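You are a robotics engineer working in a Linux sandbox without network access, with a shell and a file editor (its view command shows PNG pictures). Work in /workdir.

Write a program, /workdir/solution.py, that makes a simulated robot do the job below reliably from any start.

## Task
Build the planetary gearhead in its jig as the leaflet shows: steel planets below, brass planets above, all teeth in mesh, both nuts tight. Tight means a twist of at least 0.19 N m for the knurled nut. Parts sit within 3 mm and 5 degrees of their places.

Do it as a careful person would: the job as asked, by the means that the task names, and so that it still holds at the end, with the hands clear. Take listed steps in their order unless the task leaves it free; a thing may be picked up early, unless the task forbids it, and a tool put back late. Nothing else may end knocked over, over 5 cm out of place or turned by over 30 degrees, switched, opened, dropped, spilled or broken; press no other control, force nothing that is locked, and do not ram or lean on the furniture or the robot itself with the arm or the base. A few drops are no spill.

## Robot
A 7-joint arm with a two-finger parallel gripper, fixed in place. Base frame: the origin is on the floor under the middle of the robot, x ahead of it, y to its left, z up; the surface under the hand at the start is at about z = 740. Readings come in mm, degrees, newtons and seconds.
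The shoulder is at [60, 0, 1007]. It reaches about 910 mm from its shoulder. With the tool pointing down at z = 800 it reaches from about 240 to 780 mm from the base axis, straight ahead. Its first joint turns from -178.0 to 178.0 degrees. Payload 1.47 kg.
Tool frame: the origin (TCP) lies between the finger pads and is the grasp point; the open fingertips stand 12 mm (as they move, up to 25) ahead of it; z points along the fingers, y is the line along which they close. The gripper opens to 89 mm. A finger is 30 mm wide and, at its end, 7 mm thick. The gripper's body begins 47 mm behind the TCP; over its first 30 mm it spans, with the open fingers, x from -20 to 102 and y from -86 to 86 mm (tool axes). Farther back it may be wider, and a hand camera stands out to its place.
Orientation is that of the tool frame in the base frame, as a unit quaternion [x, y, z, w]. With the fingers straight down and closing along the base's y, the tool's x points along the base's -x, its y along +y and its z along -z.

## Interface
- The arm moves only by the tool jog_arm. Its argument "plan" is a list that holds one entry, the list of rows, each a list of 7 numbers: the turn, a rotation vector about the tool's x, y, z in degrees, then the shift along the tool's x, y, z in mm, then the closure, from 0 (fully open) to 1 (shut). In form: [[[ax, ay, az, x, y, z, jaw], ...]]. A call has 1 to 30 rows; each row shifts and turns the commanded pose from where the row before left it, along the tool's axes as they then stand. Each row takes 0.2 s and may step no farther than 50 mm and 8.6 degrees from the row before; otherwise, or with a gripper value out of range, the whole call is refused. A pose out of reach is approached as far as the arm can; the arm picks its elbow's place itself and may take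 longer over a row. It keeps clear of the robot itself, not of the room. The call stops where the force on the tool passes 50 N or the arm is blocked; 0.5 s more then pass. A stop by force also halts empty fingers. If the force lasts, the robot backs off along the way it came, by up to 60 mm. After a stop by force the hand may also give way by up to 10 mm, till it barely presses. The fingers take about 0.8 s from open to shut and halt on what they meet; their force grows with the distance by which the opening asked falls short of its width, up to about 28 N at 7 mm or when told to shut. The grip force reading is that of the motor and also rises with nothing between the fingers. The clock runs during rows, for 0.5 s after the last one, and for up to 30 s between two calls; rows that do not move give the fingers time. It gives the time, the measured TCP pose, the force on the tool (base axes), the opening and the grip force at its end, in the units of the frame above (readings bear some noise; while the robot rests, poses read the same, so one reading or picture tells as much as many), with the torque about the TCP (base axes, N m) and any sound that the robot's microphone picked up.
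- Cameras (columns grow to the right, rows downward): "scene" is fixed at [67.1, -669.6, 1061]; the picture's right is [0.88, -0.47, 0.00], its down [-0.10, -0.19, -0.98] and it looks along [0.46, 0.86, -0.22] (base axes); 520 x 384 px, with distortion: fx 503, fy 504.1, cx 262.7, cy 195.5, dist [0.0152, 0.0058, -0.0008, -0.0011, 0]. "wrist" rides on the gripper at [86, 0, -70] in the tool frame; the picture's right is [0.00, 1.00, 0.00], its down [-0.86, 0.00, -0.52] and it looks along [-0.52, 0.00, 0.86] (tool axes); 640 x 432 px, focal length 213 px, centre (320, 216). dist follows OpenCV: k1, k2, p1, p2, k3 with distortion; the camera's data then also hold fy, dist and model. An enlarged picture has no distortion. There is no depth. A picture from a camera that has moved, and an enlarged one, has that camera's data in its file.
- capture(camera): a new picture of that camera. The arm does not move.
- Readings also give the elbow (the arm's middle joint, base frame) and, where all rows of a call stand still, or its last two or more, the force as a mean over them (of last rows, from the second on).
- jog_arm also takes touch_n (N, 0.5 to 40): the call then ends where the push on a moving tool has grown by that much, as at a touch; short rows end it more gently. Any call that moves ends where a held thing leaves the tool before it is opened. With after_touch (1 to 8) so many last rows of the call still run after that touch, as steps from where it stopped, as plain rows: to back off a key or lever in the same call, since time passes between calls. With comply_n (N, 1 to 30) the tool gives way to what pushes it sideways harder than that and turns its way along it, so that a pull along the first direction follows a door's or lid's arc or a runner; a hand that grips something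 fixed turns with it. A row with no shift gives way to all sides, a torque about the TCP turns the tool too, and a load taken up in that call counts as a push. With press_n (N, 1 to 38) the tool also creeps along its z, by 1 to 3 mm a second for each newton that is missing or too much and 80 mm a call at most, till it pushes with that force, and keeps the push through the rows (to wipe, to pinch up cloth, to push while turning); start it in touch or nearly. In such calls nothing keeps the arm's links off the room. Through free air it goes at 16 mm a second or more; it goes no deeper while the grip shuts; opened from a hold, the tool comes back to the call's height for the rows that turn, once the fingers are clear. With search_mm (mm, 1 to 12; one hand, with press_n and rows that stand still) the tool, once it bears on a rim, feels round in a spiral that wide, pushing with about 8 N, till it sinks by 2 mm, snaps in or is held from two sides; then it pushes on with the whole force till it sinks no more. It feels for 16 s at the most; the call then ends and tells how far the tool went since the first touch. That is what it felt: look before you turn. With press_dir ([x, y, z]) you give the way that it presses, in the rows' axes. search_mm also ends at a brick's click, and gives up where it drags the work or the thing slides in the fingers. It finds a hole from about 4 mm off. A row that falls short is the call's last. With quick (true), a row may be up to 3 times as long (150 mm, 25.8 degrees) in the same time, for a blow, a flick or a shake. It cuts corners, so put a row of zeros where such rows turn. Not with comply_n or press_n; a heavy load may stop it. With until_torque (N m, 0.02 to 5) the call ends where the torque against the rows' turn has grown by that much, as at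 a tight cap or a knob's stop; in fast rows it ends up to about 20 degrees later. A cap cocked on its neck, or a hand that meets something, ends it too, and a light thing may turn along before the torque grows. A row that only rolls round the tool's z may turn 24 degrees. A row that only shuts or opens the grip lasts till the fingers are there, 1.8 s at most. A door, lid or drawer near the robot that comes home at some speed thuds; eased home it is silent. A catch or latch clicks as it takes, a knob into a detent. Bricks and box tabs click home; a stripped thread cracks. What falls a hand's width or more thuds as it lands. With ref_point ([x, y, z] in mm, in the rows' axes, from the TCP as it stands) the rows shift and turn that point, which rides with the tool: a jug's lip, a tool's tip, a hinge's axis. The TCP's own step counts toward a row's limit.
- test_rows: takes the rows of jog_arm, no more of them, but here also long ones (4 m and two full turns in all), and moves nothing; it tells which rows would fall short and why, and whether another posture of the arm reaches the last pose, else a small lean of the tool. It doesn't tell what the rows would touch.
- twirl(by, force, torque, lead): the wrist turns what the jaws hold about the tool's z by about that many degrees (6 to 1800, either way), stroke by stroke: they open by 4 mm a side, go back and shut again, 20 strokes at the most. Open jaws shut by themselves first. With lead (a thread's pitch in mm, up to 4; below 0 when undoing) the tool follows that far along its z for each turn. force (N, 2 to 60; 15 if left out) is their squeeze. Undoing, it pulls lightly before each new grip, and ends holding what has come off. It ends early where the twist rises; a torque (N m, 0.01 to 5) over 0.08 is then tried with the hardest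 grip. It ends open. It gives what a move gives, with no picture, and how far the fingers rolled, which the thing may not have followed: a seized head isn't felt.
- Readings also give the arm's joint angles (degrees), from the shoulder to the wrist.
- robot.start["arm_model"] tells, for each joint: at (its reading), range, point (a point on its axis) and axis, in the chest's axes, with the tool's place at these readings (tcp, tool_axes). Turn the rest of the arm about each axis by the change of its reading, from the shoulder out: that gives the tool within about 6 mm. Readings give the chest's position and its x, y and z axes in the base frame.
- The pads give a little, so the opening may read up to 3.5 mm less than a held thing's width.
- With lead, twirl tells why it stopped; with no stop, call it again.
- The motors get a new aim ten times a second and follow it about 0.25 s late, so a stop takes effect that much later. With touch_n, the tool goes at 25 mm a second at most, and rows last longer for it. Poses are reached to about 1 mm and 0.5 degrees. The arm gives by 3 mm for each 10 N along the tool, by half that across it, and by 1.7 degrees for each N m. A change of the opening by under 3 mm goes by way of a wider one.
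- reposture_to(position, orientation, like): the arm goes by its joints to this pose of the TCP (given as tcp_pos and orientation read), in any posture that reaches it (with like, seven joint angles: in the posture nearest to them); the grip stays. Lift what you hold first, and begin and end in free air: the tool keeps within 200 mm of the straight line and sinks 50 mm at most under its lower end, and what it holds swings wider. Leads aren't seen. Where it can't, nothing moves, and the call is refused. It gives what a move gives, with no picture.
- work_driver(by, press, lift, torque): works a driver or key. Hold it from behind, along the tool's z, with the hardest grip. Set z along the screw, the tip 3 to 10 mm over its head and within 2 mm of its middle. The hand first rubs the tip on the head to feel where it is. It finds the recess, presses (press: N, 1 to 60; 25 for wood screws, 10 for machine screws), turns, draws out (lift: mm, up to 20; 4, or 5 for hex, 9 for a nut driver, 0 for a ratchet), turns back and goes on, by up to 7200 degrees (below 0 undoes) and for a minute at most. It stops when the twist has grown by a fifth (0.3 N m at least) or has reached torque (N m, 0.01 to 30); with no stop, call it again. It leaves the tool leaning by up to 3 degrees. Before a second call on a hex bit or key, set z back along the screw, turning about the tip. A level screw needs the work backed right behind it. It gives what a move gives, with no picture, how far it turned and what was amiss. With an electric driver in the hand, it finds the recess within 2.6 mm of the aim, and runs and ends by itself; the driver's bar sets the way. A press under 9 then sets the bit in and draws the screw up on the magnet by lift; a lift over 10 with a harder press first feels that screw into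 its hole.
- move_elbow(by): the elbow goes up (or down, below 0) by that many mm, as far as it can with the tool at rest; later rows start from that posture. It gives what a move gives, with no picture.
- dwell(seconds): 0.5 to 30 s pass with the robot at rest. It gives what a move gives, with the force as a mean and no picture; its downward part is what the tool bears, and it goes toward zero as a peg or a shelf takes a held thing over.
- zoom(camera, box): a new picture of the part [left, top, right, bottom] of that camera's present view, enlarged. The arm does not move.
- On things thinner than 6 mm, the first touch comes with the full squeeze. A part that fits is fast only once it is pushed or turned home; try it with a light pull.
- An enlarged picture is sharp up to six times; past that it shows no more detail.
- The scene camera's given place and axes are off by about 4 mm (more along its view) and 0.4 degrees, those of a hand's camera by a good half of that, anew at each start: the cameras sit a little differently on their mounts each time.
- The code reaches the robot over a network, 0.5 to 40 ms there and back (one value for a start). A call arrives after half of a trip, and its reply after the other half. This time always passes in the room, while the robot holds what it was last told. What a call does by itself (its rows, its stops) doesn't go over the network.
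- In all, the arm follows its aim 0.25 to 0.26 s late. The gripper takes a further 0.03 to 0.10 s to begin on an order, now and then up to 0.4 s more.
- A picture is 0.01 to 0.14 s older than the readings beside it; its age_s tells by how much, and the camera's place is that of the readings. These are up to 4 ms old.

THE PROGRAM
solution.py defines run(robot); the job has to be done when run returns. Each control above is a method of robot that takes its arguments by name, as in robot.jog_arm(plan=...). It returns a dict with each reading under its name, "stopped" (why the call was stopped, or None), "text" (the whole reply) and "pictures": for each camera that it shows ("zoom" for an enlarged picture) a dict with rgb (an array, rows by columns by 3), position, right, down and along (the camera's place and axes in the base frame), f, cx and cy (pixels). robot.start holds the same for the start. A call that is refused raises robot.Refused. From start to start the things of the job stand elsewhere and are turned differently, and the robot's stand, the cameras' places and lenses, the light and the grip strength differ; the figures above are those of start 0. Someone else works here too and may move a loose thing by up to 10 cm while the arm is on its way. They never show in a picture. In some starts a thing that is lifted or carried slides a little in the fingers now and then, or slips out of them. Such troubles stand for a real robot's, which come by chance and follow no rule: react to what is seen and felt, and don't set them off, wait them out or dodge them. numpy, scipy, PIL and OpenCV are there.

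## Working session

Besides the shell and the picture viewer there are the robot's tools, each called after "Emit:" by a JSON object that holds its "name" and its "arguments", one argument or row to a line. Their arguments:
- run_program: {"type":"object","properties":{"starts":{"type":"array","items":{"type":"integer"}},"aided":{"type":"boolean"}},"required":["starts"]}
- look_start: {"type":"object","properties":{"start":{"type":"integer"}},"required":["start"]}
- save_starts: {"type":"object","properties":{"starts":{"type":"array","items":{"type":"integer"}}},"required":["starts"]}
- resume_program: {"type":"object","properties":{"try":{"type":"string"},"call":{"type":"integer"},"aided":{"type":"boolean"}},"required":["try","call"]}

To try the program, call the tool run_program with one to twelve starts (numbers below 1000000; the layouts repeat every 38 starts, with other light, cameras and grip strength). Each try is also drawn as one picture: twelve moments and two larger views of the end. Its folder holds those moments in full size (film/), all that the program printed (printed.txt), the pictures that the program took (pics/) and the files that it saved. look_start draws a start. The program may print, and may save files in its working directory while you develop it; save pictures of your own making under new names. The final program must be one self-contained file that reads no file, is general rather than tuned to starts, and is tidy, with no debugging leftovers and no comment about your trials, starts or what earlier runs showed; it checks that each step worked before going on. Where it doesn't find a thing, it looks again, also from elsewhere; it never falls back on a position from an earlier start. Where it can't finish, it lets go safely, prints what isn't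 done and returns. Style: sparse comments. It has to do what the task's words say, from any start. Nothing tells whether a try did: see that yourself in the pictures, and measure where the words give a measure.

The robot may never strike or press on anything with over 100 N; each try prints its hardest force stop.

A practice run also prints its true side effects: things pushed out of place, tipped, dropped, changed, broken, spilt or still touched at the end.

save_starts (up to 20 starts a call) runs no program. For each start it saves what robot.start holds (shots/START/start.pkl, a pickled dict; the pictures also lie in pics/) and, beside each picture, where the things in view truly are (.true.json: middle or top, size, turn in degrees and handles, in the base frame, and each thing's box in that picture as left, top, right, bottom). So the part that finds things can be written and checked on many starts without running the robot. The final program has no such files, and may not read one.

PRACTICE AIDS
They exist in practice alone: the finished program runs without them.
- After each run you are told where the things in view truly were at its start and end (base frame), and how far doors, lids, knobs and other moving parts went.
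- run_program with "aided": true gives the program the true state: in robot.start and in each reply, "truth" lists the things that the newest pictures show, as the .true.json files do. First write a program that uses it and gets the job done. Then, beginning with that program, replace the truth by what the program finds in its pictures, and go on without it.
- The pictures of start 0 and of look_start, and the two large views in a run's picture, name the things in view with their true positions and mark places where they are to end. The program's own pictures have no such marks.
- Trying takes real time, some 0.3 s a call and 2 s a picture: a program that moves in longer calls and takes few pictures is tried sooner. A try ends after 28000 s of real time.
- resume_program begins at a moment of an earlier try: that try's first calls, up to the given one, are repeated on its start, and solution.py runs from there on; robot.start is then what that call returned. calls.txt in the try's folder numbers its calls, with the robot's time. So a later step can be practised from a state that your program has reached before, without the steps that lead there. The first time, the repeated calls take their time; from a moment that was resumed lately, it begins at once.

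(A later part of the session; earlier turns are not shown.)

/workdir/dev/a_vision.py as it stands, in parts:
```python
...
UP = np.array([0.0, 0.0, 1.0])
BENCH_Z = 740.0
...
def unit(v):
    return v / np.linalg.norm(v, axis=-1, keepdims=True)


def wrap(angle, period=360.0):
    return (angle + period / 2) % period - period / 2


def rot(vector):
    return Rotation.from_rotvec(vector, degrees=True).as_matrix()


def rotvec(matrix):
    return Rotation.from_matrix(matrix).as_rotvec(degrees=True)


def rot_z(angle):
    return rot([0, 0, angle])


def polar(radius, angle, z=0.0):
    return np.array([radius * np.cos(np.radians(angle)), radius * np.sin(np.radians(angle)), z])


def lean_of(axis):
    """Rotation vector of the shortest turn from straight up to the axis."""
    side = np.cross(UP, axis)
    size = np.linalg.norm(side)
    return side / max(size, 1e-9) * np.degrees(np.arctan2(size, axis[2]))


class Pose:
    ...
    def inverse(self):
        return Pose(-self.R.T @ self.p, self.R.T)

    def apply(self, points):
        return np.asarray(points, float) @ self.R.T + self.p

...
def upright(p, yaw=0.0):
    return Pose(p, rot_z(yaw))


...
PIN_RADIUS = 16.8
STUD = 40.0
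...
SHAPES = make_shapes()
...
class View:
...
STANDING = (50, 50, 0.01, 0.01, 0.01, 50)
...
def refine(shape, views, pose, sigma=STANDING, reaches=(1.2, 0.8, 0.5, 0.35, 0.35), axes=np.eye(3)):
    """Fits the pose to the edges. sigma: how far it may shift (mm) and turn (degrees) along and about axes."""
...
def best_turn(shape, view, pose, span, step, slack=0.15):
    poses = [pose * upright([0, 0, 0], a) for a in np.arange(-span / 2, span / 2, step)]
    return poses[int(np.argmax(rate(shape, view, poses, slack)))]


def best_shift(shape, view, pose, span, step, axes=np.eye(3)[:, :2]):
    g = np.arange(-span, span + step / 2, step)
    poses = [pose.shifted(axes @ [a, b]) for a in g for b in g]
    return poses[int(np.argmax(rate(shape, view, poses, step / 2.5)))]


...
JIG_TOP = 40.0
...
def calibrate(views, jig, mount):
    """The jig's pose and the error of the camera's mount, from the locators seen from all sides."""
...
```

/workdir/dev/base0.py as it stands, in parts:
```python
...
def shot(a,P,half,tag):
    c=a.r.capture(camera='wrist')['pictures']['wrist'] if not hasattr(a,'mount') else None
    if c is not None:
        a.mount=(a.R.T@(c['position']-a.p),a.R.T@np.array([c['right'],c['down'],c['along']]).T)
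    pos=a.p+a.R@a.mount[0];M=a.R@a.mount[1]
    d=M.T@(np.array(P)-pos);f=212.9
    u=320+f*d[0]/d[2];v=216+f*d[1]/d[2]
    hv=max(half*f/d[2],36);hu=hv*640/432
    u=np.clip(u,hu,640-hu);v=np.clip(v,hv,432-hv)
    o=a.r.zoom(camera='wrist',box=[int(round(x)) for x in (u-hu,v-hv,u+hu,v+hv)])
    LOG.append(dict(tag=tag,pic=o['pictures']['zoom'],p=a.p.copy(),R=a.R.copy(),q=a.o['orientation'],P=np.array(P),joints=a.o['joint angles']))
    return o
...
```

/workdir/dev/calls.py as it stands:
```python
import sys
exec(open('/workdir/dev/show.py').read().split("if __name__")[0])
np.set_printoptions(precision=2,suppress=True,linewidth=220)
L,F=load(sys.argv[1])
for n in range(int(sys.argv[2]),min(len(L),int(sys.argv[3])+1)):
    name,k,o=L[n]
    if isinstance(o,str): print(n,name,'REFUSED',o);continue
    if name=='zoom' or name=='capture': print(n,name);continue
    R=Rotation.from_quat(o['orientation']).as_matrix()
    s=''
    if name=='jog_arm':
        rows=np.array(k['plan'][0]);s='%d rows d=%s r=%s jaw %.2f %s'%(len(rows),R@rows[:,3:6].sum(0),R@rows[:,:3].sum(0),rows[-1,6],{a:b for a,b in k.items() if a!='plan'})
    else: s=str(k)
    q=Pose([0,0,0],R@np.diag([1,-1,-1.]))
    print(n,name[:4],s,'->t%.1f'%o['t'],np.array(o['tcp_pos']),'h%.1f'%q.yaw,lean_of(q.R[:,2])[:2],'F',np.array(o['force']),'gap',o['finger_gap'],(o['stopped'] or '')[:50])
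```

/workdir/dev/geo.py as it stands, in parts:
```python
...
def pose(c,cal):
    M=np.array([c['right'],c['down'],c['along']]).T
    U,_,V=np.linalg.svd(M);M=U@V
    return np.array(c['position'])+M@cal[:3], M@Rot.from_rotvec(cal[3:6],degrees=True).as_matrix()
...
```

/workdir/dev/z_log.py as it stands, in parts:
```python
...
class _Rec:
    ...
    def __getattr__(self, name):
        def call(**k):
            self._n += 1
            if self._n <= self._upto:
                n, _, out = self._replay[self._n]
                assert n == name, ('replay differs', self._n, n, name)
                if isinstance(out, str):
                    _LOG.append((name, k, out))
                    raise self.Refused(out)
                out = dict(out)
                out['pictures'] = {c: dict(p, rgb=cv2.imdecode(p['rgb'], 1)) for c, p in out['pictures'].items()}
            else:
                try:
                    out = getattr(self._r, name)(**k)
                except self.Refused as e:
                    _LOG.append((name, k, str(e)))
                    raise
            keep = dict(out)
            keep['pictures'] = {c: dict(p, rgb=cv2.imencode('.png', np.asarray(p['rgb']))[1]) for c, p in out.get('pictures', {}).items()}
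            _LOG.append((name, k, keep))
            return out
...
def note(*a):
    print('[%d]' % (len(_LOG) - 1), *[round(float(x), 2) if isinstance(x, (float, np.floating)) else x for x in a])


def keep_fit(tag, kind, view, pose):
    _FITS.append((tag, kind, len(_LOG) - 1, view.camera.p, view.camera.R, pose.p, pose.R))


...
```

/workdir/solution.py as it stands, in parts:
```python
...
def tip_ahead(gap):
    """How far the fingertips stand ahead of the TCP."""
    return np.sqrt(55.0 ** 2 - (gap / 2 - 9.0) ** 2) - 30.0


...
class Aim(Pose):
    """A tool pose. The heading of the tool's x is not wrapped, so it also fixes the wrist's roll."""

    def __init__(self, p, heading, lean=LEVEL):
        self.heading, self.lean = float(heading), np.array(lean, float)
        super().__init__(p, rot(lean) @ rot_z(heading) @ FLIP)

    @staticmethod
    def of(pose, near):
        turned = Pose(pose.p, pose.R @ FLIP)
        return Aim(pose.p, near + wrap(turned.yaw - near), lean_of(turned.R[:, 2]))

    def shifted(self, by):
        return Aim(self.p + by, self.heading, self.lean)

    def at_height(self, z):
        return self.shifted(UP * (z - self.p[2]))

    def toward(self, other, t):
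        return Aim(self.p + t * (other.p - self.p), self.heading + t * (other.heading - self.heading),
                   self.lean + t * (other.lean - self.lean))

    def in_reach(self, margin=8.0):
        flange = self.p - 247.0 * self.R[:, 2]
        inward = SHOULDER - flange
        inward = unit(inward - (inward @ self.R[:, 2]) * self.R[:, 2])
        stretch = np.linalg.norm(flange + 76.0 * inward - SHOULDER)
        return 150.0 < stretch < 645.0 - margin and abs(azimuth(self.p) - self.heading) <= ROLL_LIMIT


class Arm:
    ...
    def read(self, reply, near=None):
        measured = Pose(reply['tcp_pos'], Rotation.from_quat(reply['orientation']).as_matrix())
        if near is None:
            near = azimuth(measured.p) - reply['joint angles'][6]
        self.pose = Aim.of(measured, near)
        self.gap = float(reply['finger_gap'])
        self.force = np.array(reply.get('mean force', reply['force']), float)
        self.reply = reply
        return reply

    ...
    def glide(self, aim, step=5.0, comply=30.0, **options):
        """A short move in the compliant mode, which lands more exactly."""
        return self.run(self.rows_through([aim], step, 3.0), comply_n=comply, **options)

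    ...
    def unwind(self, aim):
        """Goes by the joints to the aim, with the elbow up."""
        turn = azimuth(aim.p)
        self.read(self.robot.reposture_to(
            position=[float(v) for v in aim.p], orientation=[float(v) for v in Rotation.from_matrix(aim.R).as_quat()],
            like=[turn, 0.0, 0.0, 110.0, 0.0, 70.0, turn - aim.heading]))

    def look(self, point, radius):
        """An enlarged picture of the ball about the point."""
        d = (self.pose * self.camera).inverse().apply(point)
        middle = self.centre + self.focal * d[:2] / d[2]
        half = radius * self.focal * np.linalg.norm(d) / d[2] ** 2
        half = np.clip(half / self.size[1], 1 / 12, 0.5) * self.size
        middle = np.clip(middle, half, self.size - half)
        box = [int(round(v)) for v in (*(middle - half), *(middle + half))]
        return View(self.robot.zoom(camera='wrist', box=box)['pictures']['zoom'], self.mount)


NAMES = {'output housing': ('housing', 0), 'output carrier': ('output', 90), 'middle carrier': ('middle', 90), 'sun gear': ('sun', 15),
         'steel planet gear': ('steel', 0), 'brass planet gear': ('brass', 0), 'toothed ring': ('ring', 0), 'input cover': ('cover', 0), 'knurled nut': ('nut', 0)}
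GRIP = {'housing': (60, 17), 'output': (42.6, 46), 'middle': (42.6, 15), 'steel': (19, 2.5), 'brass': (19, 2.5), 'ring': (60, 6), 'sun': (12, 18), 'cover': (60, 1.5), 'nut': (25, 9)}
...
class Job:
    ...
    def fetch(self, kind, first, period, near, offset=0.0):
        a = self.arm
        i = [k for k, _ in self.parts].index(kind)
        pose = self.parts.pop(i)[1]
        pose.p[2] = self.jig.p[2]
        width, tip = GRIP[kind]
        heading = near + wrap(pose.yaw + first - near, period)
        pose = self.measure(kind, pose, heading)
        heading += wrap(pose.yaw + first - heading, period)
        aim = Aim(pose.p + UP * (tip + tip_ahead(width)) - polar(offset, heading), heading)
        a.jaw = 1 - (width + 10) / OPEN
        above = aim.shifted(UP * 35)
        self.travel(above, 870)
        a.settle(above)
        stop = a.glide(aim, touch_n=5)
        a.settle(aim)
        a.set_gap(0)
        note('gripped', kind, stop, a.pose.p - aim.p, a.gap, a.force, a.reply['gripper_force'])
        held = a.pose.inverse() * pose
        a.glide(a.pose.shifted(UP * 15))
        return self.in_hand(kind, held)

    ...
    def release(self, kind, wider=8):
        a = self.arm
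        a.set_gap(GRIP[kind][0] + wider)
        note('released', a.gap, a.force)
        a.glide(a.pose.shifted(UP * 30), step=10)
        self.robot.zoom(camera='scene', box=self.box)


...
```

```bash
cd /workdir
cat > dev/b_arm.py <<'E'
# ---------------------------------------------------------------- the arm

OPEN = 89.0
SHOULDER = np.array([60.0, 0.0, 1007.0])
FLIP = np.diag([1.0, -1.0, -1.0])
CAMERA = np.array([86.0, 0.0, -70.0])
LEVEL = np.zeros(3)
ROLL_LIMIT = 160.0


class Trouble(Exception):
    pass


def tip_ahead(gap):
    """How far the fingertips stand ahead of the TCP."""
    return np.sqrt(55.0 ** 2 - (gap / 2 - 9.0) ** 2) - 30.0


def azimuth(p):
    return float(np.degrees(np.arctan2(p[1] - SHOULDER[1], p[0] - SHOULDER[0])))


def hand_boxes(shut, wide):
    """Room that the hand needs between two openings: x from, x to, |y| from, |y| to, farthest z."""
    tip, out = max(tip_ahead(shut), tip_ahead(wide)), wide / 2
    boxes = [(-15, 15, shut / 2, out + 7, tip), (-11, 11, shut / 2, out + 14, tip - 8.5),
             (-24, 30, -1, 52, -47), (28, 104, -1, 22, -47), (-48, 104, -1, 56, -77)]
    for rise in range(0, 36, 4):
        outer = min(out + 16 + (rise + 2) * (1.58 - 0.01 * wide), 58 + 0.33 * wide)
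        boxes.append((-13, 13, shut / 2 - rise, outer, tip - 41 - rise))
    return np.array(boxes, float)


def clearance(tool, boxes, points):
    """Least distance (below 0: overlap) of the points from the hand, as it comes along its z."""
    local = (points - tool.p) @ tool.R
    local = local[(np.abs(local[:, 1]) < 110) & (np.abs(local[:, 0] - 28) < 100)]
    if not len(local):
        return 25.0
    x, y, z = local[:, :1], np.abs(local[:, 1:2]), local[:, 2:]
    apart = np.stack([np.maximum(boxes[:, 0] - x, x - boxes[:, 1]), np.maximum(boxes[:, 2] - y, y - boxes[:, 3]),
                      z - boxes[:, 4]])
    distance = np.linalg.norm(np.maximum(apart, 0), axis=0) + np.minimum(apart.max(0), 0)
    return float(min(distance.min(), 25.0))


class Aim(Pose):
    """A tool pose. The heading of the tool's x is not wrapped, so it also fixes the wrist's roll."""

    def __init__(self, p, heading, lean=LEVEL):
        self.heading, self.lean = float(heading), np.array(lean, float)
        super().__init__(p, rot(lean) @ rot_z(heading) @ FLIP)

    @staticmethod
    def of(pose, near=None):
        near = azimuth(pose.p) if near is None else near
        turned = Pose(pose.p, pose.R @ FLIP)
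        return Aim(pose.p, near + wrap(turned.yaw - near), lean_of(turned.R[:, 2]))

    def shifted(self, by):
        return Aim(self.p + by, self.heading, self.lean)

    def at_height(self, z):
        return self.shifted(UP * (z - self.p[2]))

    def backed(self, by):
        return self.shifted(-by * self.R[:, 2])

    def toward(self, other, t, turn=None):
        turn = t if turn is None else turn
        return Aim(self.p + t * (other.p - self.p), self.heading + turn * (other.heading - self.heading),
                   self.lean + turn * (other.lean - self.lean))

    def in_reach(self, margin=8.0):
        flange = self.p - 247.0 * self.R[:, 2]
        inward = SHOULDER - flange
        inward = unit(inward - (inward @ self.R[:, 2]) * self.R[:, 2])
        stretch = np.linalg.norm(flange + 76.0 * inward - SHOULDER)
        return 150.0 < stretch < 645.0 - margin and abs(azimuth(self.p) - self.heading) <= ROLL_LIMIT


class Arm:
    """pose is the last reading; aim is the commanded pose, from which rows go on."""

    def __init__(self, robot):
        self.robot = robot
        self.mount = np.zeros(6)
        self.jaw = 0.0
        self.read(robot.start)
        view = View(robot.start['pictures']['wrist'], self.mount)
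        self.camera = self.pose.inverse() * view.told
        self.focal, self.centre, self.size = view.f, view.centre, view.size

    def read(self, reply, expected=None, steady=False):
        measured = Pose(reply['tcp_pos'], Rotation.from_quat(reply['orientation']).as_matrix())
        near = azimuth(measured.p) - reply['joint angles'][6] if expected is None else expected.heading
        self.pose = Aim.of(measured, near)
        self.gap = float(reply['finger_gap'])
        self.force = np.array(reply.get('mean force', reply['force']), float)
        self.reply = reply
        if expected is None or reply['stopped'] or np.linalg.norm(rotvec(expected.R.T @ measured.R)) > 0.8:
            self.aim = self.pose
        else:
            steady = steady and np.linalg.norm(expected.p - measured.p) < 1.3
            self.aim = expected.toward(self.pose, 0.4 if steady else 1.0, 0.3)
        return reply

    def run(self, rows, **options):
        rows = np.array(rows, float)
        for i in range(0, len(rows), 30):
            batch, expected = rows[i:i + 30], self.aim
            for row in batch:
                expected = Aim.of(expected * Pose(row[3:6], rot(row[:3])), expected.heading)
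            steady = 'comply_n' in options or not batch[:, :6].any()
            if self.read(self.robot.jog_arm(plan=[batch.tolist()], **options), expected, steady)['stopped']:
                break
        return self.reply['stopped']

    def still(self, count=1):
        return [[0, 0, 0, 0, 0, 0, self.jaw]] * count

    def rows_through(self, aims, step, turn=8.0):
        rows, last = [], self.aim
        for aim in aims:
            tipping = np.linalg.norm(aim.lean - last.lean)
            count = max(np.linalg.norm(aim.p - last.p) / step, (abs(aim.heading - last.heading) + tipping) / turn)
            count = max(1, int(np.ceil(count)))
            previous = last
            for i in range(count):
                here = last.toward(aim, (i + 1) / count)
                change = previous.inverse() * here
                rows.append([*rotvec(change.R), *change.p, self.jaw])
                previous = here
            last = aim
        return rows

    def move(self, *aims, step=40.0, **options):
        return self.run(self.rows_through(aims, step) + self.still(), **options)

    def glide(self, aim, step=5.0, comply=30.0, **options):
        """A short move in the compliant mode, which lands more exactly."""
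        return self.run(self.rows_through([aim], step, 3.0), comply_n=comply, **options)

    def settle(self, aim):
        for _ in range(3):
            self.glide(aim)
            if np.linalg.norm((aim.p - self.aim.p) * [1, 1, 0.5]) < 0.25:
                return

    def set_gap(self, gap):
        self.jaw = float(np.clip(1 - gap / OPEN, 0, 1))
        self.run(self.still(2))

    def unwind(self, aim):
        """Goes by the joints to the aim, with the elbow up."""
        turn = azimuth(aim.p)
        self.read(self.robot.reposture_to(
            position=aim.p.tolist(), orientation=Rotation.from_matrix(aim.R).as_quat().tolist(),
            like=[turn, 0.0, 0.0, 110.0, 0.0, 70.0, turn - aim.heading]), aim)

    def look(self, point, radius):
        """An enlarged picture of the ball about the point."""
        d = (self.pose * self.camera).inverse().apply(point)
        middle = self.centre + self.focal * d[:2] / d[2]
        half = radius * self.focal * np.linalg.norm(d) / d[2] ** 2
        half = np.clip(half / self.size[1], 1 / 12, 0.5) * self.size
        middle = np.clip(middle, half, self.size - half)
        box = [int(round(v)) for v in (*(middle - half), *(middle + half))]
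        return View(self.robot.zoom(camera='wrist', box=box)['pictures']['zoom'], self.mount)


E
cat > dev/b_parts.py <<'E'
# ---------------------------------------------------------------- the parts

def disc_points(radius, z, at=(0, 0), step=3.0):
    out = [[at[0], at[1], z]]
    for r in np.arange(radius, 0.1, -2 * step):
        out += [polar(r, a, z) + [at[0], at[1], 0] for a in np.linspace(0, 360, int(6.3 * r / step) + 5)[1:]]
    return np.array(out)


def box_points(x0, x1, y0, y1, z, step=4.0):
    x, y = np.meshgrid(np.linspace(x0, x1, int((x1 - x0) / step) + 2), np.linspace(y0, y1, int((y1 - y0) / step) + 2))
    return np.c_[x.ravel(), y.ravel(), np.full(x.size, z)]


def eared_points(z):
    return np.vstack([disc_points(30, z), box_points(29, 48, -8, 8, z), box_points(-48, -29, -8, 8, z)])


def carrier_points(top):
    return np.vstack([disc_points(21.3, top)] + [disc_points(2.5, top + 11.6, polar(PIN_RADIUS, a)) for a in (0, 120, 240)])


def either_end(*angles):
    return [a + end for a in angles for end in (0, 180)]


class Kind:
    """width: between the fingers; tip: fingertips above the foot; face: height of the main face;
    period: the turn after which it looks the same; grips: headings of the hand; tops: its upper surface."""

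    def __init__(self, name, label, width, tip, face, period, grips, tops):
        self.name, self.label, self.width, self.tip, self.face = name, label, width, tip, face
        self.period, self.grips, self.tops = period, grips, tops
        self.shape = SHAPES[name]
        self.radius = float(np.hypot(tops[:, 0], tops[:, 1]).max())


ANY = list(range(0, 360, 15))
BETWEEN_TEETH = list(range(15, 360, 30))
STUD_TOPS = np.vstack([disc_points(3, 95, (s * STUD, 0)) for s in (1, -1)])
HOUSING = Kind('housing', 'output housing', 60, 17, 28, 180, either_end(0, 10, -10),
               np.vstack([eared_points(28), STUD_TOPS]))
OUTPUT = Kind('output', 'output carrier', 42.6, 46, 52.2, 120, ANY, carrier_points(52.2))
MIDDLE = Kind('middle', 'middle carrier', 42.6, 15, 20.4, 120, ANY, carrier_points(20.4))
STEEL = Kind('steel', 'steel planet', 19, 4.5, 12, 30, BETWEEN_TEETH, disc_points(9.65, 12, step=2))
BRASS = Kind('brass', 'brass planet', 19, 4.5, 12, 30, BETWEEN_TEETH, disc_points(9.65, 12, step=2))
RING = Kind('ring', 'toothed ring', 60, 6, 21.5, 180, either_end(0, 12, -12, 24, -24), eared_points(21.5))
SUN = Kind('sun', 'sun gear', 12, 18, 24, 30, ANY, np.vstack([disc_points(9.65, 14), disc_points(6, 33)]))
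COVER = Kind('cover', 'input cover', 60, 2, 10, 180, either_end(0, 12, -12, 24, -24),
             np.vstack([eared_points(10), disc_points(17.6, 12)]))
NUT = Kind('nut', 'knurled nut', 25, 9, 20, 30, ANY, disc_points(12.5, 20))
KINDS = {k.name: k for k in (HOUSING, OUTPUT, MIDDLE, STEEL, BRASS, RING, SUN, COVER, NUT)}
JIG_TOPS = np.vstack([box_points(-48, 48, -25, 25, JIG_TOP), box_points(-70, 70, -50, 50, 10),
                      *[box_points(34 * s + min(0, 12 * s), 34 * s + max(0, 12 * s), -15, 15, JIG_TOP + 6) for s in (1, -1)]])
STAND_TOPS = box_points(-70, 70, -34, 34, 24)


class Part:
    def __init__(self, kind, pose):
        self.kind, self.pose = kind, pose

    @property
    def face(self):
        return self.pose.apply(UP * self.kind.face)

    @property
    def tops(self):
        return self.pose.apply(self.kind.tops)


def grip_of(kind, heading, offset=0.0):
    """The tool's pose in the part's frame."""
    return Aim(UP * (kind.tip + tip_ahead(kind.width)) - polar(offset, heading), heading)


E
cat > /tmp/c.py <<'E'
import itertools,json
for f in ('a_vision','b_arm','b_parts'): exec(open('/workdir/dev/%s.py'%f).read())
np.set_printoptions(precision=1,suppress=True,linewidth=220)
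for stage,z in (('steel',9),('brass',29.4)):
  for th in np.arange(0,61,2.5):
    best=None
    for order in itertools.permutations(range(3)):
        base=[upright([0,0,-28]).apply(STUD_TOPS)];res=[]
        for i in order:
            T=upright(polar(PIN_RADIUS,th+120*i,z),-2*th)
            pins=[disc_points(2.5,z+11.6,polar(PIN_RADIUS,th+120*j)) for j in range(3) if j!=i]
            pts=np.vstack(base+pins)
            c=max((min(clearance(T*grip_of(STEEL,h,d),hand_boxes(19,23),pts),6)-0.1*abs(d),h,d) for h in range(15,180,30) for d in (0,3,-3,6,-6))
            res.append(c);base.append(T.apply(STEEL.tops))
        m=min(r[0] for r in res)
        if best is None or m>best[0]: best=(m,order,res)
    print(stage,th,round(best[0],1),best[1],[(round(c,1),(h-2*th)%180,d) for c,h,d in best[2]])
E
time python3 /tmp/c.py
```

```text
steel 0.0 -0.0 (0, 1, 2) [(3.5, np.float64(165.0), 0), (1.4, np.float64(165.0), 0), (-0.0, np.float64(105.0), 0)]
steel 2.5 1.2 (2, 1, 0) [(1.7, np.float64(130.0), 0), (1.6, np.float64(70.0), 0), (1.2, np.float64(10.0), -3)]
steel 5.0 1.2 (2, 1, 0) [(1.8, np.float64(35.0), 0), (1.2, np.float64(65.0), -3), (3.3, np.float64(5.0), -3)]
steel 7.5 1.2 (1, 2, 0) [(2.9, np.float64(150.0), 0), (5.1, np.float64(90.0), 6), (1.2, np.float64(0.0), -3)]
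steel 10.0 1.4 (1, 0, 2) [(1.4, np.float64(55.0), 0), (4.3, np.float64(175.0), -3), (1.5, np.float64(85.0), 6)]
steel 12.5 0.7 (0, 2, 1) [(4.6, np.float64(170.0), -3), (1.7, np.float64(20.0), 0), (0.7, np.float64(80.0), 0)]
steel 15.0 0.7 (0, 2, 1) [(4.5, np.float64(15.0), 3), (1.5, np.float64(15.0), 3), (0.7, np.float64(75.0), -3)]
steel 17.5 1.1 (2, 1, 0) [(1.6, np.float64(10.0), 0), (1.1, np.float64(70.0), -3), (1.1, np.float64(10.0), -3)]
steel 20.0 1.6 (0, 1, 2) [(3.6, np.float64(5.0), 0), (2.7, np.float64(155.0), 0), (1.6, np.float64(95.0), 6)]
steel 22.5 2.3 (1, 0, 2) [(2.3, np.float64(150.0), -3), (4.0, np.float64(0.0), -3), (3.8, np.float64(90.0), 6)]
steel 25.0 2.8 (0, 1, 2) [(4.2, np.float64(25.0), 3), (4.0, np.float64(175.0), 3), (2.8, np.float64(85.0), 6)]
steel 27.5 0.7 (0, 2, 1) [(3.4, np.float64(170.0), -6), (1.1, np.float64(20.0), 3), (0.7, np.float64(20.0), 0)]
steel 30.0 -0.0 (0, 2, 1) [(3.5, np.float64(15.0), 0), (0.8, np.float64(15.0), 6), (-0.0, np.float64(15.0), 0)]
steel 32.5 0.7 (0, 1, 2) [(2.9, np.float64(10.0), 0), (3.5, np.float64(10.0), 6), (0.7, np.float64(40.0), 0)]
steel 35.0 2.8 (0, 1, 2) [(4.0, np.float64(5.0), -3), (4.1, np.float64(5.0), 3), (2.8, np.float64(95.0), 6)]
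steel 37.5 2.3 (0, 1, 2) [(2.3, np.float64(30.0), 3), (4.0, np.float64(0.0), 3), (3.9, np.float64(90.0), 6)]
steel 40.0 1.7 (0, 1, 2) [(2.7, np.float64(25.0), 0), (3.5, np.float64(175.0), 0), (1.7, np.float64(85.0), 6)]
steel 42.5 1.1 (2, 0, 1) [(1.7, np.float64(170.0), 0), (1.2, np.float64(110.0), 3), (1.1, np.float64(170.0), 3)]
steel 45.0 0.7 (0, 1, 2) [(2.9, np.float64(15.0), -3), (4.0, np.float64(15.0), 3), (0.7, np.float64(165.0), -3)]
steel 47.5 0.7 (0, 1, 2) [(1.7, np.float64(160.0), 0), (4.6, np.float64(10.0), 3), (0.7, np.float64(160.0), 0)]
steel 50.0 1.4 (0, 1, 2) [(1.4, np.float64(5.0), 0), (4.3, np.float64(5.0), 3), (1.6, np.float64(95.0), -6)]
steel 52.5 1.1 (0, 2, 1) [(2.9, np.float64(30.0), 0), (5.1, np.float64(90.0), -6), (1.1, np.float64(0.0), 3)]
steel 55.0 1.2 (2, 0, 1) [(1.8, np.float64(175.0), 0), (1.2, np.float64(115.0), 3), (3.3, np.float64(175.0), 3)]
steel 57.5 1.1 (2, 0, 1) [(1.7, np.float64(170.0), 0), (1.6, np.float64(110.0), 0), (1.1, np.float64(170.0), 3)]
steel 60.0 -0.0 (0, 1, 2) [(1.5, np.float64(15.0), -6), (3.6, np.float64(15.0), 0), (-0.0, np.float64(165.0), 0)]
brass 0.0 1.6 (0, 1, 2) [(3.5, np.float64(165.0), 0), (3.9, np.float64(135.0), -3), (1.6, np.float64(45.0), 6)]
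brass 2.5 3.8 (0, 1, 2) [(5.6, np.float64(10.0), 0), (4.0, np.float64(130.0), -3), (3.8, np.float64(70.0), 6)]
brass 5.0 4.0 (0, 1, 2) [(6.0, np.float64(5.0), 0), (4.0, np.float64(155.0), -3), (5.4, np.float64(65.0), 6)]
brass 7.5 3.9 (1, 2, 0) [(4.0, np.float64(120.0), 0), (5.4, np.float64(90.0), 6), (3.9, np.float64(0.0), -6)]
brass 10.0 1.6 (1, 2, 0) [(3.5, np.float64(115.0), 0), (5.7, np.float64(85.0), 3), (1.6, np.float64(175.0), -6)]
brass 12.5 2.8 (1, 0, 2) [(2.8, np.float64(110.0), 0), (5.4, np.float64(170.0), -6), (3.8, np.float64(80.0), 6)]
brass 15.0 2.9 (0, 1, 2) [(4.6, np.float64(165.0), -6), (2.9, np.float64(165.0), 3), (5.4, np.float64(75.0), 6)]
brass 17.5 3.1 (0, 1, 2) [(4.9, np.float64(10.0), 0), (3.1, np.float64(160.0), 0), (3.8, np.float64(70.0), 6)]
brass 20.0 1.6 (0, 1, 2) [(3.6, np.float64(5.0), 0), (2.7, np.float64(155.0), 0), (1.6, np.float64(95.0), 6)]
brass 22.5 2.3 (1, 0, 2) [(2.3, np.float64(150.0), -3), (4.0, np.float64(0.0), -3), (3.8, np.float64(90.0), 6)]
brass 25.0 4.0 (0, 1, 2) [(4.2, np.float64(25.0), 3), (4.0, np.float64(175.0), 3), (5.4, np.float64(85.0), 6)]
brass 27.5 2.9 (0, 1, 2) [(3.4, np.float64(170.0), -6), (2.9, np.float64(170.0), 0), (3.8, np.float64(80.0), 6)]
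brass 30.0 1.6 (0, 1, 2) [(3.5, np.float64(15.0), 0), (3.6, np.float64(165.0), 0), (1.6, np.float64(105.0), 6)]
brass 32.5 2.9 (0, 1, 2) [(2.9, np.float64(10.0), 0), (3.6, np.float64(10.0), 6), (3.9, np.float64(100.0), 6)]
brass 35.0 4.0 (0, 1, 2) [(4.0, np.float64(5.0), -3), (4.1, np.float64(5.0), 3), (5.4, np.float64(95.0), 6)]
brass 37.5 2.3 (0, 1, 2) [(2.3, np.float64(30.0), 3), (4.0, np.float64(0.0), 3), (3.9, np.float64(90.0), 6)]
brass 40.0 1.7 (0, 1, 2) [(2.7, np.float64(25.0), 0), (3.5, np.float64(175.0), 0), (1.7, np.float64(85.0), 6)]
brass 42.5 2.8 (0, 1, 2) [(2.8, np.float64(20.0), 0), (3.3, np.float64(20.0), 6), (3.9, np.float64(110.0), -6)]
brass 45.0 2.9 (0, 1, 2) [(2.9, np.float64(15.0), -3), (4.6, np.float64(15.0), 6), (5.4, np.float64(105.0), -6)]
brass 47.5 2.8 (0, 1, 2) [(2.8, np.float64(70.0), 0), (5.4, np.float64(10.0), 6), (3.9, np.float64(100.0), -6)]
brass 50.0 1.6 (1, 2, 0) [(5.7, np.float64(5.0), 3), (5.7, np.float64(125.0), -3), (1.6, np.float64(65.0), -6)]
brass 52.5 3.8 (0, 1, 2) [(4.0, np.float64(60.0), 0), (4.9, np.float64(0.0), 3), (3.8, np.float64(120.0), -6)]
brass 55.0 4.1 (1, 0, 2) [(6.0, np.float64(175.0), 0), (4.1, np.float64(25.0), -3), (5.4, np.float64(115.0), -6)]
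brass 57.5 3.8 (1, 0, 2) [(5.6, np.float64(170.0), 0), (4.0, np.float64(50.0), -3), (3.8, np.float64(110.0), -6)]
brass 60.0 1.7 (1, 2, 0) [(3.6, np.float64(165.0), 0), (3.9, np.float64(135.0), -3), (1.7, np.float64(45.0), -6)]
real	0m13.069s
user	0m12.132s
sys	0m0.264s
```

```bash
cd /workdir && cat > dev/build.sh <<'E'
#!/bin/bash
# usage: build.sh taskfile [run_dir call]
cd /workdir
{ cat dev/a_vision.py dev/b_arm.py dev/b_parts.py ${1:-dev/c_task.py}; if [ -n "$2" ]; then echo "REPLAY = ('$(ls -d /workdir/runs/$2*)/log.pkl', $3)"; else echo "REPLAY = None"; fi; cat dev/z_log.py; } > solution.py
python3 -m py_compile solution.py
E
cat > dev/t2.py <<'E'
import itertools
NAMES = {'output housing': ('housing', 0), 'output carrier': ('output', 90), 'middle carrier': ('middle', 90), 'sun gear': ('sun', 15),
         'steel planet gear': ('steel', 0), 'brass planet gear': ('brass', 0), 'toothed ring': ('ring', 0), 'input cover': ('cover', 0), 'knurled nut': ('nut', 0)}
UPRIGHT = (50, 50, 50, 0.01, 0.01, 50)


def risk(room):
    return float(np.exp(-room / 2.0))


class Job:
    def __init__(self, robot):
        self.robot, self.arm = robot, Arm(robot)
        self.loose = [Part(KINDS[NAMES[t['name']][0]], upright([*t['centre'][:2], BENCH_Z], t['yaw'] + NAMES[t['name']][1])) for t in robot.start['truth'] if t['name'] in NAMES]
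        self.fixed = [upright([*t['centre'][:2], BENCH_Z], t['yaw']).apply(STAND_TOPS) for t in robot.start['truth'] if 'stand' in t['name']]
        self.built = []
        self.part = self.held = None

    def obstacles(self, without=None):
        return np.vstack(self.fixed + [p.tops for p in self.loose + self.built if p is not without])

    def safe_height(self, aims):
        points, a = self.obstacles(self.part), self.arm
        boxes = hand_boxes(0, OPEN * (1 - a.jaw) if self.held is None else a.gap)
        boxes[0, 4] = tip_ahead(a.gap if self.held else OPEN * (1 - a.jaw))
        if self.held is not None:
            r = self.part.kind.radius + 3
            boxes = np.vstack([boxes, [self.held.p[0] - r, self.held.p[0] + r, -1, min(r, 48), self.held.p[2] + 1]])
        z = BENCH_Z + boxes[:, 4].max() + 14
        for aim in aims:
            while clearance(aim.at_height(z), boxes, points) < 12:
                z += 5
        return z

    def travel(self, aim):
        a = self.arm
        count = int(np.linalg.norm(aim.p - a.aim.p) / 15 + abs(aim.heading - a.aim.heading) / 10) + 2
        z = self.safe_height([a.aim.toward(aim, t) for t in np.linspace(0, 1, count)])
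        a.move(a.aim.at_height(max(z, a.aim.p[2])), aim.at_height(max(z, aim.p[2])), aim)

    def view_from(self, point, heading, height, back=0.0, roll=0.0):
        aim = Aim([0, 0, 0], heading, polar(roll, heading))
        eye = point + rot(aim.lean) @ (UP * height + polar(back, heading))
        aim = aim.shifted(eye - aim.R @ CAMERA)
        self.travel(aim.at_height(max(aim.p[2], self.safe_height([aim]))))

    def find_jig(self, guess):
        views = []
        for heading, height, back, roll in ((90, 165, 0, 0), (90, 170, 86, 20), (135, 260, 60, 0), (30, 165, 40, -20), (-30, 165, 40, 20), (-90, 165, 0, 0), (-135, 260, 100, 0), (-90, 170, 86, -20)):
            self.view_from(guess.apply(UP * JIG_TOP), heading, height, back, roll)
            views.append(self.arm.look(guess.apply(UP * JIG_TOP), 58))
        self.jig, self.arm.mount, n, e = calibrate(views, guess, np.zeros(6))
        self.fixed.append(self.jig.apply(JIG_TOPS))
        note('jig', self.jig.p, self.jig.yaw, self.arm.mount, n, e)

    def fit(self, tag, part, view, sigma=STANDING, span=3, turn=0, axes=np.eye(3)):
        shape, old = part.kind.shape, part.pose
        pose = best_shift(shape, view, old, span, 0.5)
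        if turn:
            pose = best_turn(shape, view, pose, turn, 2)
        part.pose, s = refine(shape, [view], pose, sigma, axes=axes)
        keep_fit(tag, part.kind.name, view, part.pose)
        note(tag, part.kind.name, part.pose.p, 'moved', part.pose.p - old.p, rotvec(part.pose.R @ old.R.T), 'yaw', part.pose.yaw, 'sup', s)
        return s

    def overhead(self, part, radius=None):
        a = self.arm
        self.view_from(part.face, a.aim.heading, 170, 5)
        return a.look(part.face, radius or part.kind.radius + 4)

    def in_hand(self):
        a, part = self.arm, self.part
        part.pose = a.pose * self.held
        self.fit('hand', part, a.look(part.face, part.kind.radius + 4), (50, 50, 0.1, 1, 1, 50), 1.5, axes=a.pose.R)
        self.held = a.pose.inverse() * part.pose

    def place_costs(self, kind, target, offset, points, slack):
        boxes, out = hand_boxes(kind.width, kind.width + slack), {}
        for heading in kind.grips:
            aim = Aim.of(target * grip_of(kind, heading, offset))
            if aim.in_reach():
                out[heading] = risk(clearance(aim, boxes, points)) + 0.004 * abs(offset) + 2e-4 * abs(aim.heading - azimuth(aim.p))
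        return out

    def plan(self, part, target, slack):
        kind, points = part.kind, self.obstacles(part)
        boxes, options = hand_boxes(kind.width, kind.width + 8), []
        for offset in (0, 3, -3, 6, -6) if kind in (STEEL, BRASS) else (0,):
            places = self.place_costs(kind, target, offset, points, slack)
            for heading in kind.grips:
                aim = Aim.of(part.pose * grip_of(kind, heading, offset))
                if aim.in_reach():
                    cost = risk(clearance(aim, boxes, points) - 2) + 2e-4 * abs(aim.heading - azimuth(aim.p))
                    cost += 0.004 * abs(wrap(heading, 180)) * (kind.period == 180)
                    options += [(cost + c, heading, offset, h - heading) for h, c in places.items() if (h - heading) % kind.period == 0]
        cost, heading, offset, turn = min(options)
        note('plan', kind.name, cost, heading, offset, turn)
        return grip_of(kind, heading, offset), target * upright([0, 0, 0], turn)

    def fetch(self, kind, target, slack):
        a = self.arm
        part = min((p for p in self.loose if p.kind is kind), key=lambda p: np.linalg.norm(p.pose.p - self.jig.p))
        part.pose.p[2] = self.jig.p[2]
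        grip, target = self.plan(part, target, slack)
        a.jaw = 1 - (kind.width + 8) / OPEN
        rise = kind.tops[:, 2].max() - kind.tip + 10 if kind is not HOUSING else 25
        self.travel(Aim.of(part.pose * grip).backed(rise))
        self.fit('before', part, a.look(part.face, kind.radius + 6))
        aim = Aim.of(part.pose * grip)
        a.settle(aim.backed(rise))
        stop = a.glide(aim, touch_n=5)
        a.set_gap(0)
        note('gripped', kind.name, stop, a.pose.p - aim.p, a.gap, a.force, a.reply['gripper_force'])
        self.part, self.held = part, a.pose.inverse() * part.pose
        self.loose.remove(part)
        a.glide(a.aim.backed(15), step=8)
        self.in_hand()
        return target

    def hover(self, target, rise):
        a = self.arm
        self.travel(Aim.of(target.shifted(UP * rise) * self.held.inverse()))
        self.in_hand()
        above = Aim.of(target.shifted(UP * rise) * self.held.inverse())
        a.settle(above)
        note('above', a.pose.p - above.p, 'lean', above.lean, a.pose.heading)
        return above

    def insert(self, target, rise, touch=6):
        a = self.arm
        above = self.hover(target, rise)
        stop = a.glide(above.shifted(-UP * (rise + 4)), step=3, comply=3, touch_n=touch)
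        self.part.pose = a.pose * self.held
        note('insert', self.part.kind.name, (stop or '')[:30], 'part at', self.part.pose.p - target.p, wrap(self.part.pose.yaw - target.yaw), a.force, 'over base', self.part.pose.p[2] - getattr(self, 'base', self.jig).p[2])
        self.side()

    def side(self):
        self.robot.zoom(camera='scene', box=[265, 185, 355, 252])

    def release(self, slack):
        a, part = self.arm, self.part
        a.set_gap(part.kind.width + slack)
        note('released', a.gap, a.force)
        a.glide(a.aim.shifted(UP * 20), step=7)
        self.built.append(part)
        self.part = self.held = None
        return part

    def put(self, kind, target, rise, slack=6):
        target = self.fetch(kind, target, slack)
        self.insert(target, rise)
        part = self.release(slack)
        self.fit('placed', part, self.overhead(part), UPRIGHT if kind.period >= 120 else STANDING, 2)
        return part

    def pin_pose(self, carrier, i):
        turn = carrier.pose.yaw - self.base.yaw
        return upright(carrier.pose.apply(polar(PIN_RADIUS, 120 * i, carrier.kind.face)), self.base.yaw - 2 * turn)

    def planets(self, kind, carrier):
        free = [0, 1, 2]
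        while free:
            points = self.obstacles()
            points = points[np.linalg.norm(points - carrier.face, axis=1) < 130]
            def cost(order):
                total, extra = 0, []
                for i in order:
                    t = self.pin_pose(carrier, i)
                    total += min(min(self.place_costs(kind, t, d, np.vstack([points] + extra), 4).values()) for d in (0, 3, -3, 6, -6))
                    extra.append(t.apply(kind.tops))
                return total
            i = min(itertools.permutations(free), key=cost)[0]
            free.remove(i)
            planet = self.put(kind, self.pin_pose(carrier, i), 16, 4)
            self.fit('carrier', carrier, self.arm.look(carrier.face, 30), STANDING, 1)
            want = self.pin_pose(carrier, i)
            note('planet off', planet.pose.p - want.p, wrap(planet.pose.yaw - want.yaw, 30), 'theta', carrier.pose.yaw - self.base.yaw)

    def level(self, z, turn=0.0):
        return self.base * upright(UP * z, turn)


def run(robot):
    j = Job(robot)
    a = j.arm
    a.unwind(Aim([450, 100, 950], 62))
    j.find_jig(upright([540, 50, BENCH_Z], 90))
    housing = j.put(HOUSING, j.jig.shifted(UP * 26), 22)
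    j.base = housing.pose * upright(UP * 28)
    output = j.put(OUTPUT, j.level(-43, 24), 48)
    j.planets(STEEL, output)
    j.put(RING, j.level(0), 72)
    turn = output.pose.yaw - j.base.yaw
    middle = j.put(MIDDLE, j.level(9, (4 * turn) % 30), 17)
    j.planets(BRASS, middle)
    j.put(RING, j.level(21.5), 51)
    j.put(SUN, j.level(29.4, 15 + 4 * (middle.pose.yaw - j.base.yaw)), 17)
    j.put(COVER, j.level(43), 29)
    for s in (1, -1):
        target = j.fetch(NUT, j.base * upright([s * STUD, 0, 67]), 8)
        j.insert(target, 5, 3)
        for _ in range(5):
            a.read(robot.twirl(by=1800, force=15, torque=0.28, lead=1.0))
            note(a.reply['text'])
            j.side()
            if a.reply['stopped']:
                break
        j.release(10)
E
dev/build.sh dev/t2.py
```

```text
(no output)
```

Emit:
{"name": "run_program", "arguments": {
  "starts": [0],
  "aided": true
}}

```text
start 0: the program ran to its end; ended at 426 s after 285 calls; force stops 0; side effects: pg nut is still touched; picture: runs/010_start0/film.png
truly, at the start (base frame, mm): output housing middle [394.0, 302.0, 788.0], turned -163.0 degrees; output carrier middle [596.0, 5.0, 772.0], turned -130.0 degrees; middle carrier middle [599.0, -119.0, 756.0], turned -18.0 degrees; sun gear middle [396.0, 119.0, 756.0], turned -110.0 degrees; steel planet gear middle [732.0, 148.0, 746.0], turned -15.0 degrees; steel planet gear middle [704.0, 68.0, 746.0], turned 79.0 degrees; steel planet gear middle [703.0, -39.0, 746.0], turned 6.0 degrees; toothed ring middle [629.0, 120.0, 751.0], turned 81.0 degrees; brass planet gear middle [677.0, -177.0, 746.0], turned -111.0 degrees; brass planet gear middle [562.0, -109.0, 746.0], turned 31.0 degrees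; brass planet gear middle [704.0, -132.0, 746.0], turned -23.0 degrees; toothed ring middle [387.0, 17.0, 751.0], turned -75.0 degrees; input cover middle [452.0, -150.0, 746.0], turned -49.0 degrees; knurled nut middle [543.0, -207.0, 750.0], turned 134.0 degrees; knurled nut middle [670.0, -84.0, 750.0], turned 48.0 degrees; carrier stand middle [515.0, 245.0, 752.0], turned -90.0 degrees
truly, at the end (base frame, mm): output housing middle [540.0, 50.0, 813.0], turned -90.0 degrees; middle carrier middle [541.0, 51.0, 819.0], turned -44.0 degrees; sun gear middle [542.0, 44.0, 845.0], turned 170.0 degrees; toothed ring middle [540.0, 50.0, 805.0], turned 90.0 degrees; brass planet gear middle [525.0, 55.0, 830.0], turned -116.0 degrees; brass planet gear middle [546.0, 34.0, 829.0], turned 112.0 degrees; brass planet gear middle [553.0, 63.0, 830.0], turned 31.0 degrees; toothed ring middle [541.0, 51.0, 826.0], turned 90.0 degrees; input cover middle [524.0, 54.0, 863.0], turned 66.0 degrees; knurled nut middle [604.0, 152.0, 753.0], turned 177.0 degrees; knurled nut middle [170.0, -45.0, 747.0], turned -1.0 degrees; carrier stand middle [515.0, 245.0, 752.0], turned -90.0 degrees; leaflet middle [888.0, 104.0, 873.0], turned -85.0 degrees
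15  0.  ] 89.92
[243] insert cover stopped in row 5: the force on part at [ 1.63 -0.71 22.79] 0.18 [-0.4  0.6  0.5] over base 65.79
[245] released 66.0 [-0.01 -0.09  0.24]
[248] placed cover [540.62  52.93 859.11] moved [-1.54  1.9  -1.43] [-0.   0.   0.1] yaw 90.38 sup 0.45
[248] plan nut 0.45 300 0 -270
[250] before nut [670.09 -83.08 740.34] moved [ 0.09  0.92 -0.  ] [ -0.     0.   -18.12] yaw 29.88 sup 0.57
[254] gripped nut None [ 0.11 -0.12  0.47] 24.9 [ 0.21 -0.47  0.29] 28.2
[256] hand nut [670.46 -81.94 754.84] moved [ 0.66  0.74 -0.  ] [ -0.03  -0.06 -11.89] yaw 17.98 sup 0.63
[258] hand nut [538.68  13.94 867.65] moved [-0.46  0.43 -0.  ] [ 0.11 -0.08 -0.37] yaw 0.08 sup 0.72
[259] above [-0.01  0.04 -0.2 ] lean [ 0.03  0.19 -0.  ] -47.8
[260] insert nut stopped in row 2: the force on part at [ 0.02 -0.41  4.4 ] -0.02 [ 0.1 -0.5 -0.6] over base 71.38
[262] t: 361.5
tcp_pos: [536.6, 12.4, 904.4]
orientation: [0.981, 0.193, 0.0, 0.002]
force: [-0.1, -0.2, 0.9]
mean force: [0.06, 0.05, 0.2]
moment: [0.0, 0.03, -0.02]
finger_gap: 0.0
gripper_force: 22.4
joint angles: [7.3, 5.4, -5.9, 121.4, 0.5, 53.1, -21.0]
elbow: [141.5, 4.9, 1294.3]
chest position: [-0.0, -0.1, 1007.0]
chest axes: [[1.0, 0.0, 0.0], [0.0, 1.0, 0.0], [0.0, 0.0, 1.0]]
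heard: thud
fingers rolled: 470.0
strokes: 4
stopped: the grip shut on nothing
[264] released 34.8 [-0.06  0.03  0.07]
[265] plan nut 0.45 195 0 -30
[267] before nut [ 543.1  -205.91  740.34] moved [0.1  1.09 0.  ] [ 0.   -0.   -3.07] yaw 130.93 sup 0.57
[272] gripped nut None [ 0.5   0.11 -0.13] 24.8 [-0.19  0.1   0.14] 28.2
[274] hand nut [ 543.21 -204.    755.54] moved [ 0.13  1.87 -0.  ] [-0.15 -0.03  6.83] yaw 137.76 sup 0.67
[276] hand nut [540.24  92.94 867.85] moved [1.76 1.31 0.  ] [ 0.05 -0.17  3.51] yaw -116.44 sup 0.89
[279] above [0.04 0.08 0.17] lean [ 0.13  0.24 -0.  ] 64.58
[280] insert nut stopped in row 4: the force on part at [ 0.32 -0.03  2.57] -0.01 [-0.8  0.3  0.3] over base 69.59
[282] t: 423.4
tcp_pos: [542.7, 91.1, 903.8]
orientation: [0.957, 0.291, -0.002, -0.002]
force: [-0.4, 0.3, 0.3]
mean force: [0.16, 0.13, -0.23]
moment: [-0.01, -0.01, 0.01]
finger_gap: 0.0
gripper_force: 22.3
joint angles: [7.6, 8.2, 3.1, 117.7, -0.3, 54.3, -23.1]
elbow: [150.4, 16.4, 1290.9]
chest position: [-0.0, -0.1, 1007.0]
chest axes: [[1.0, 0.0, 0.0], [0.0, 1.0, 0.0], [0.0, 0.0, 1.0]]
heard: thud
fingers rolled: 570.0
strokes: 4
stopped: the grip shut on nothing
[284] released 35.0 [-0.13 -0.08 -0.06]
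real 606 s
```

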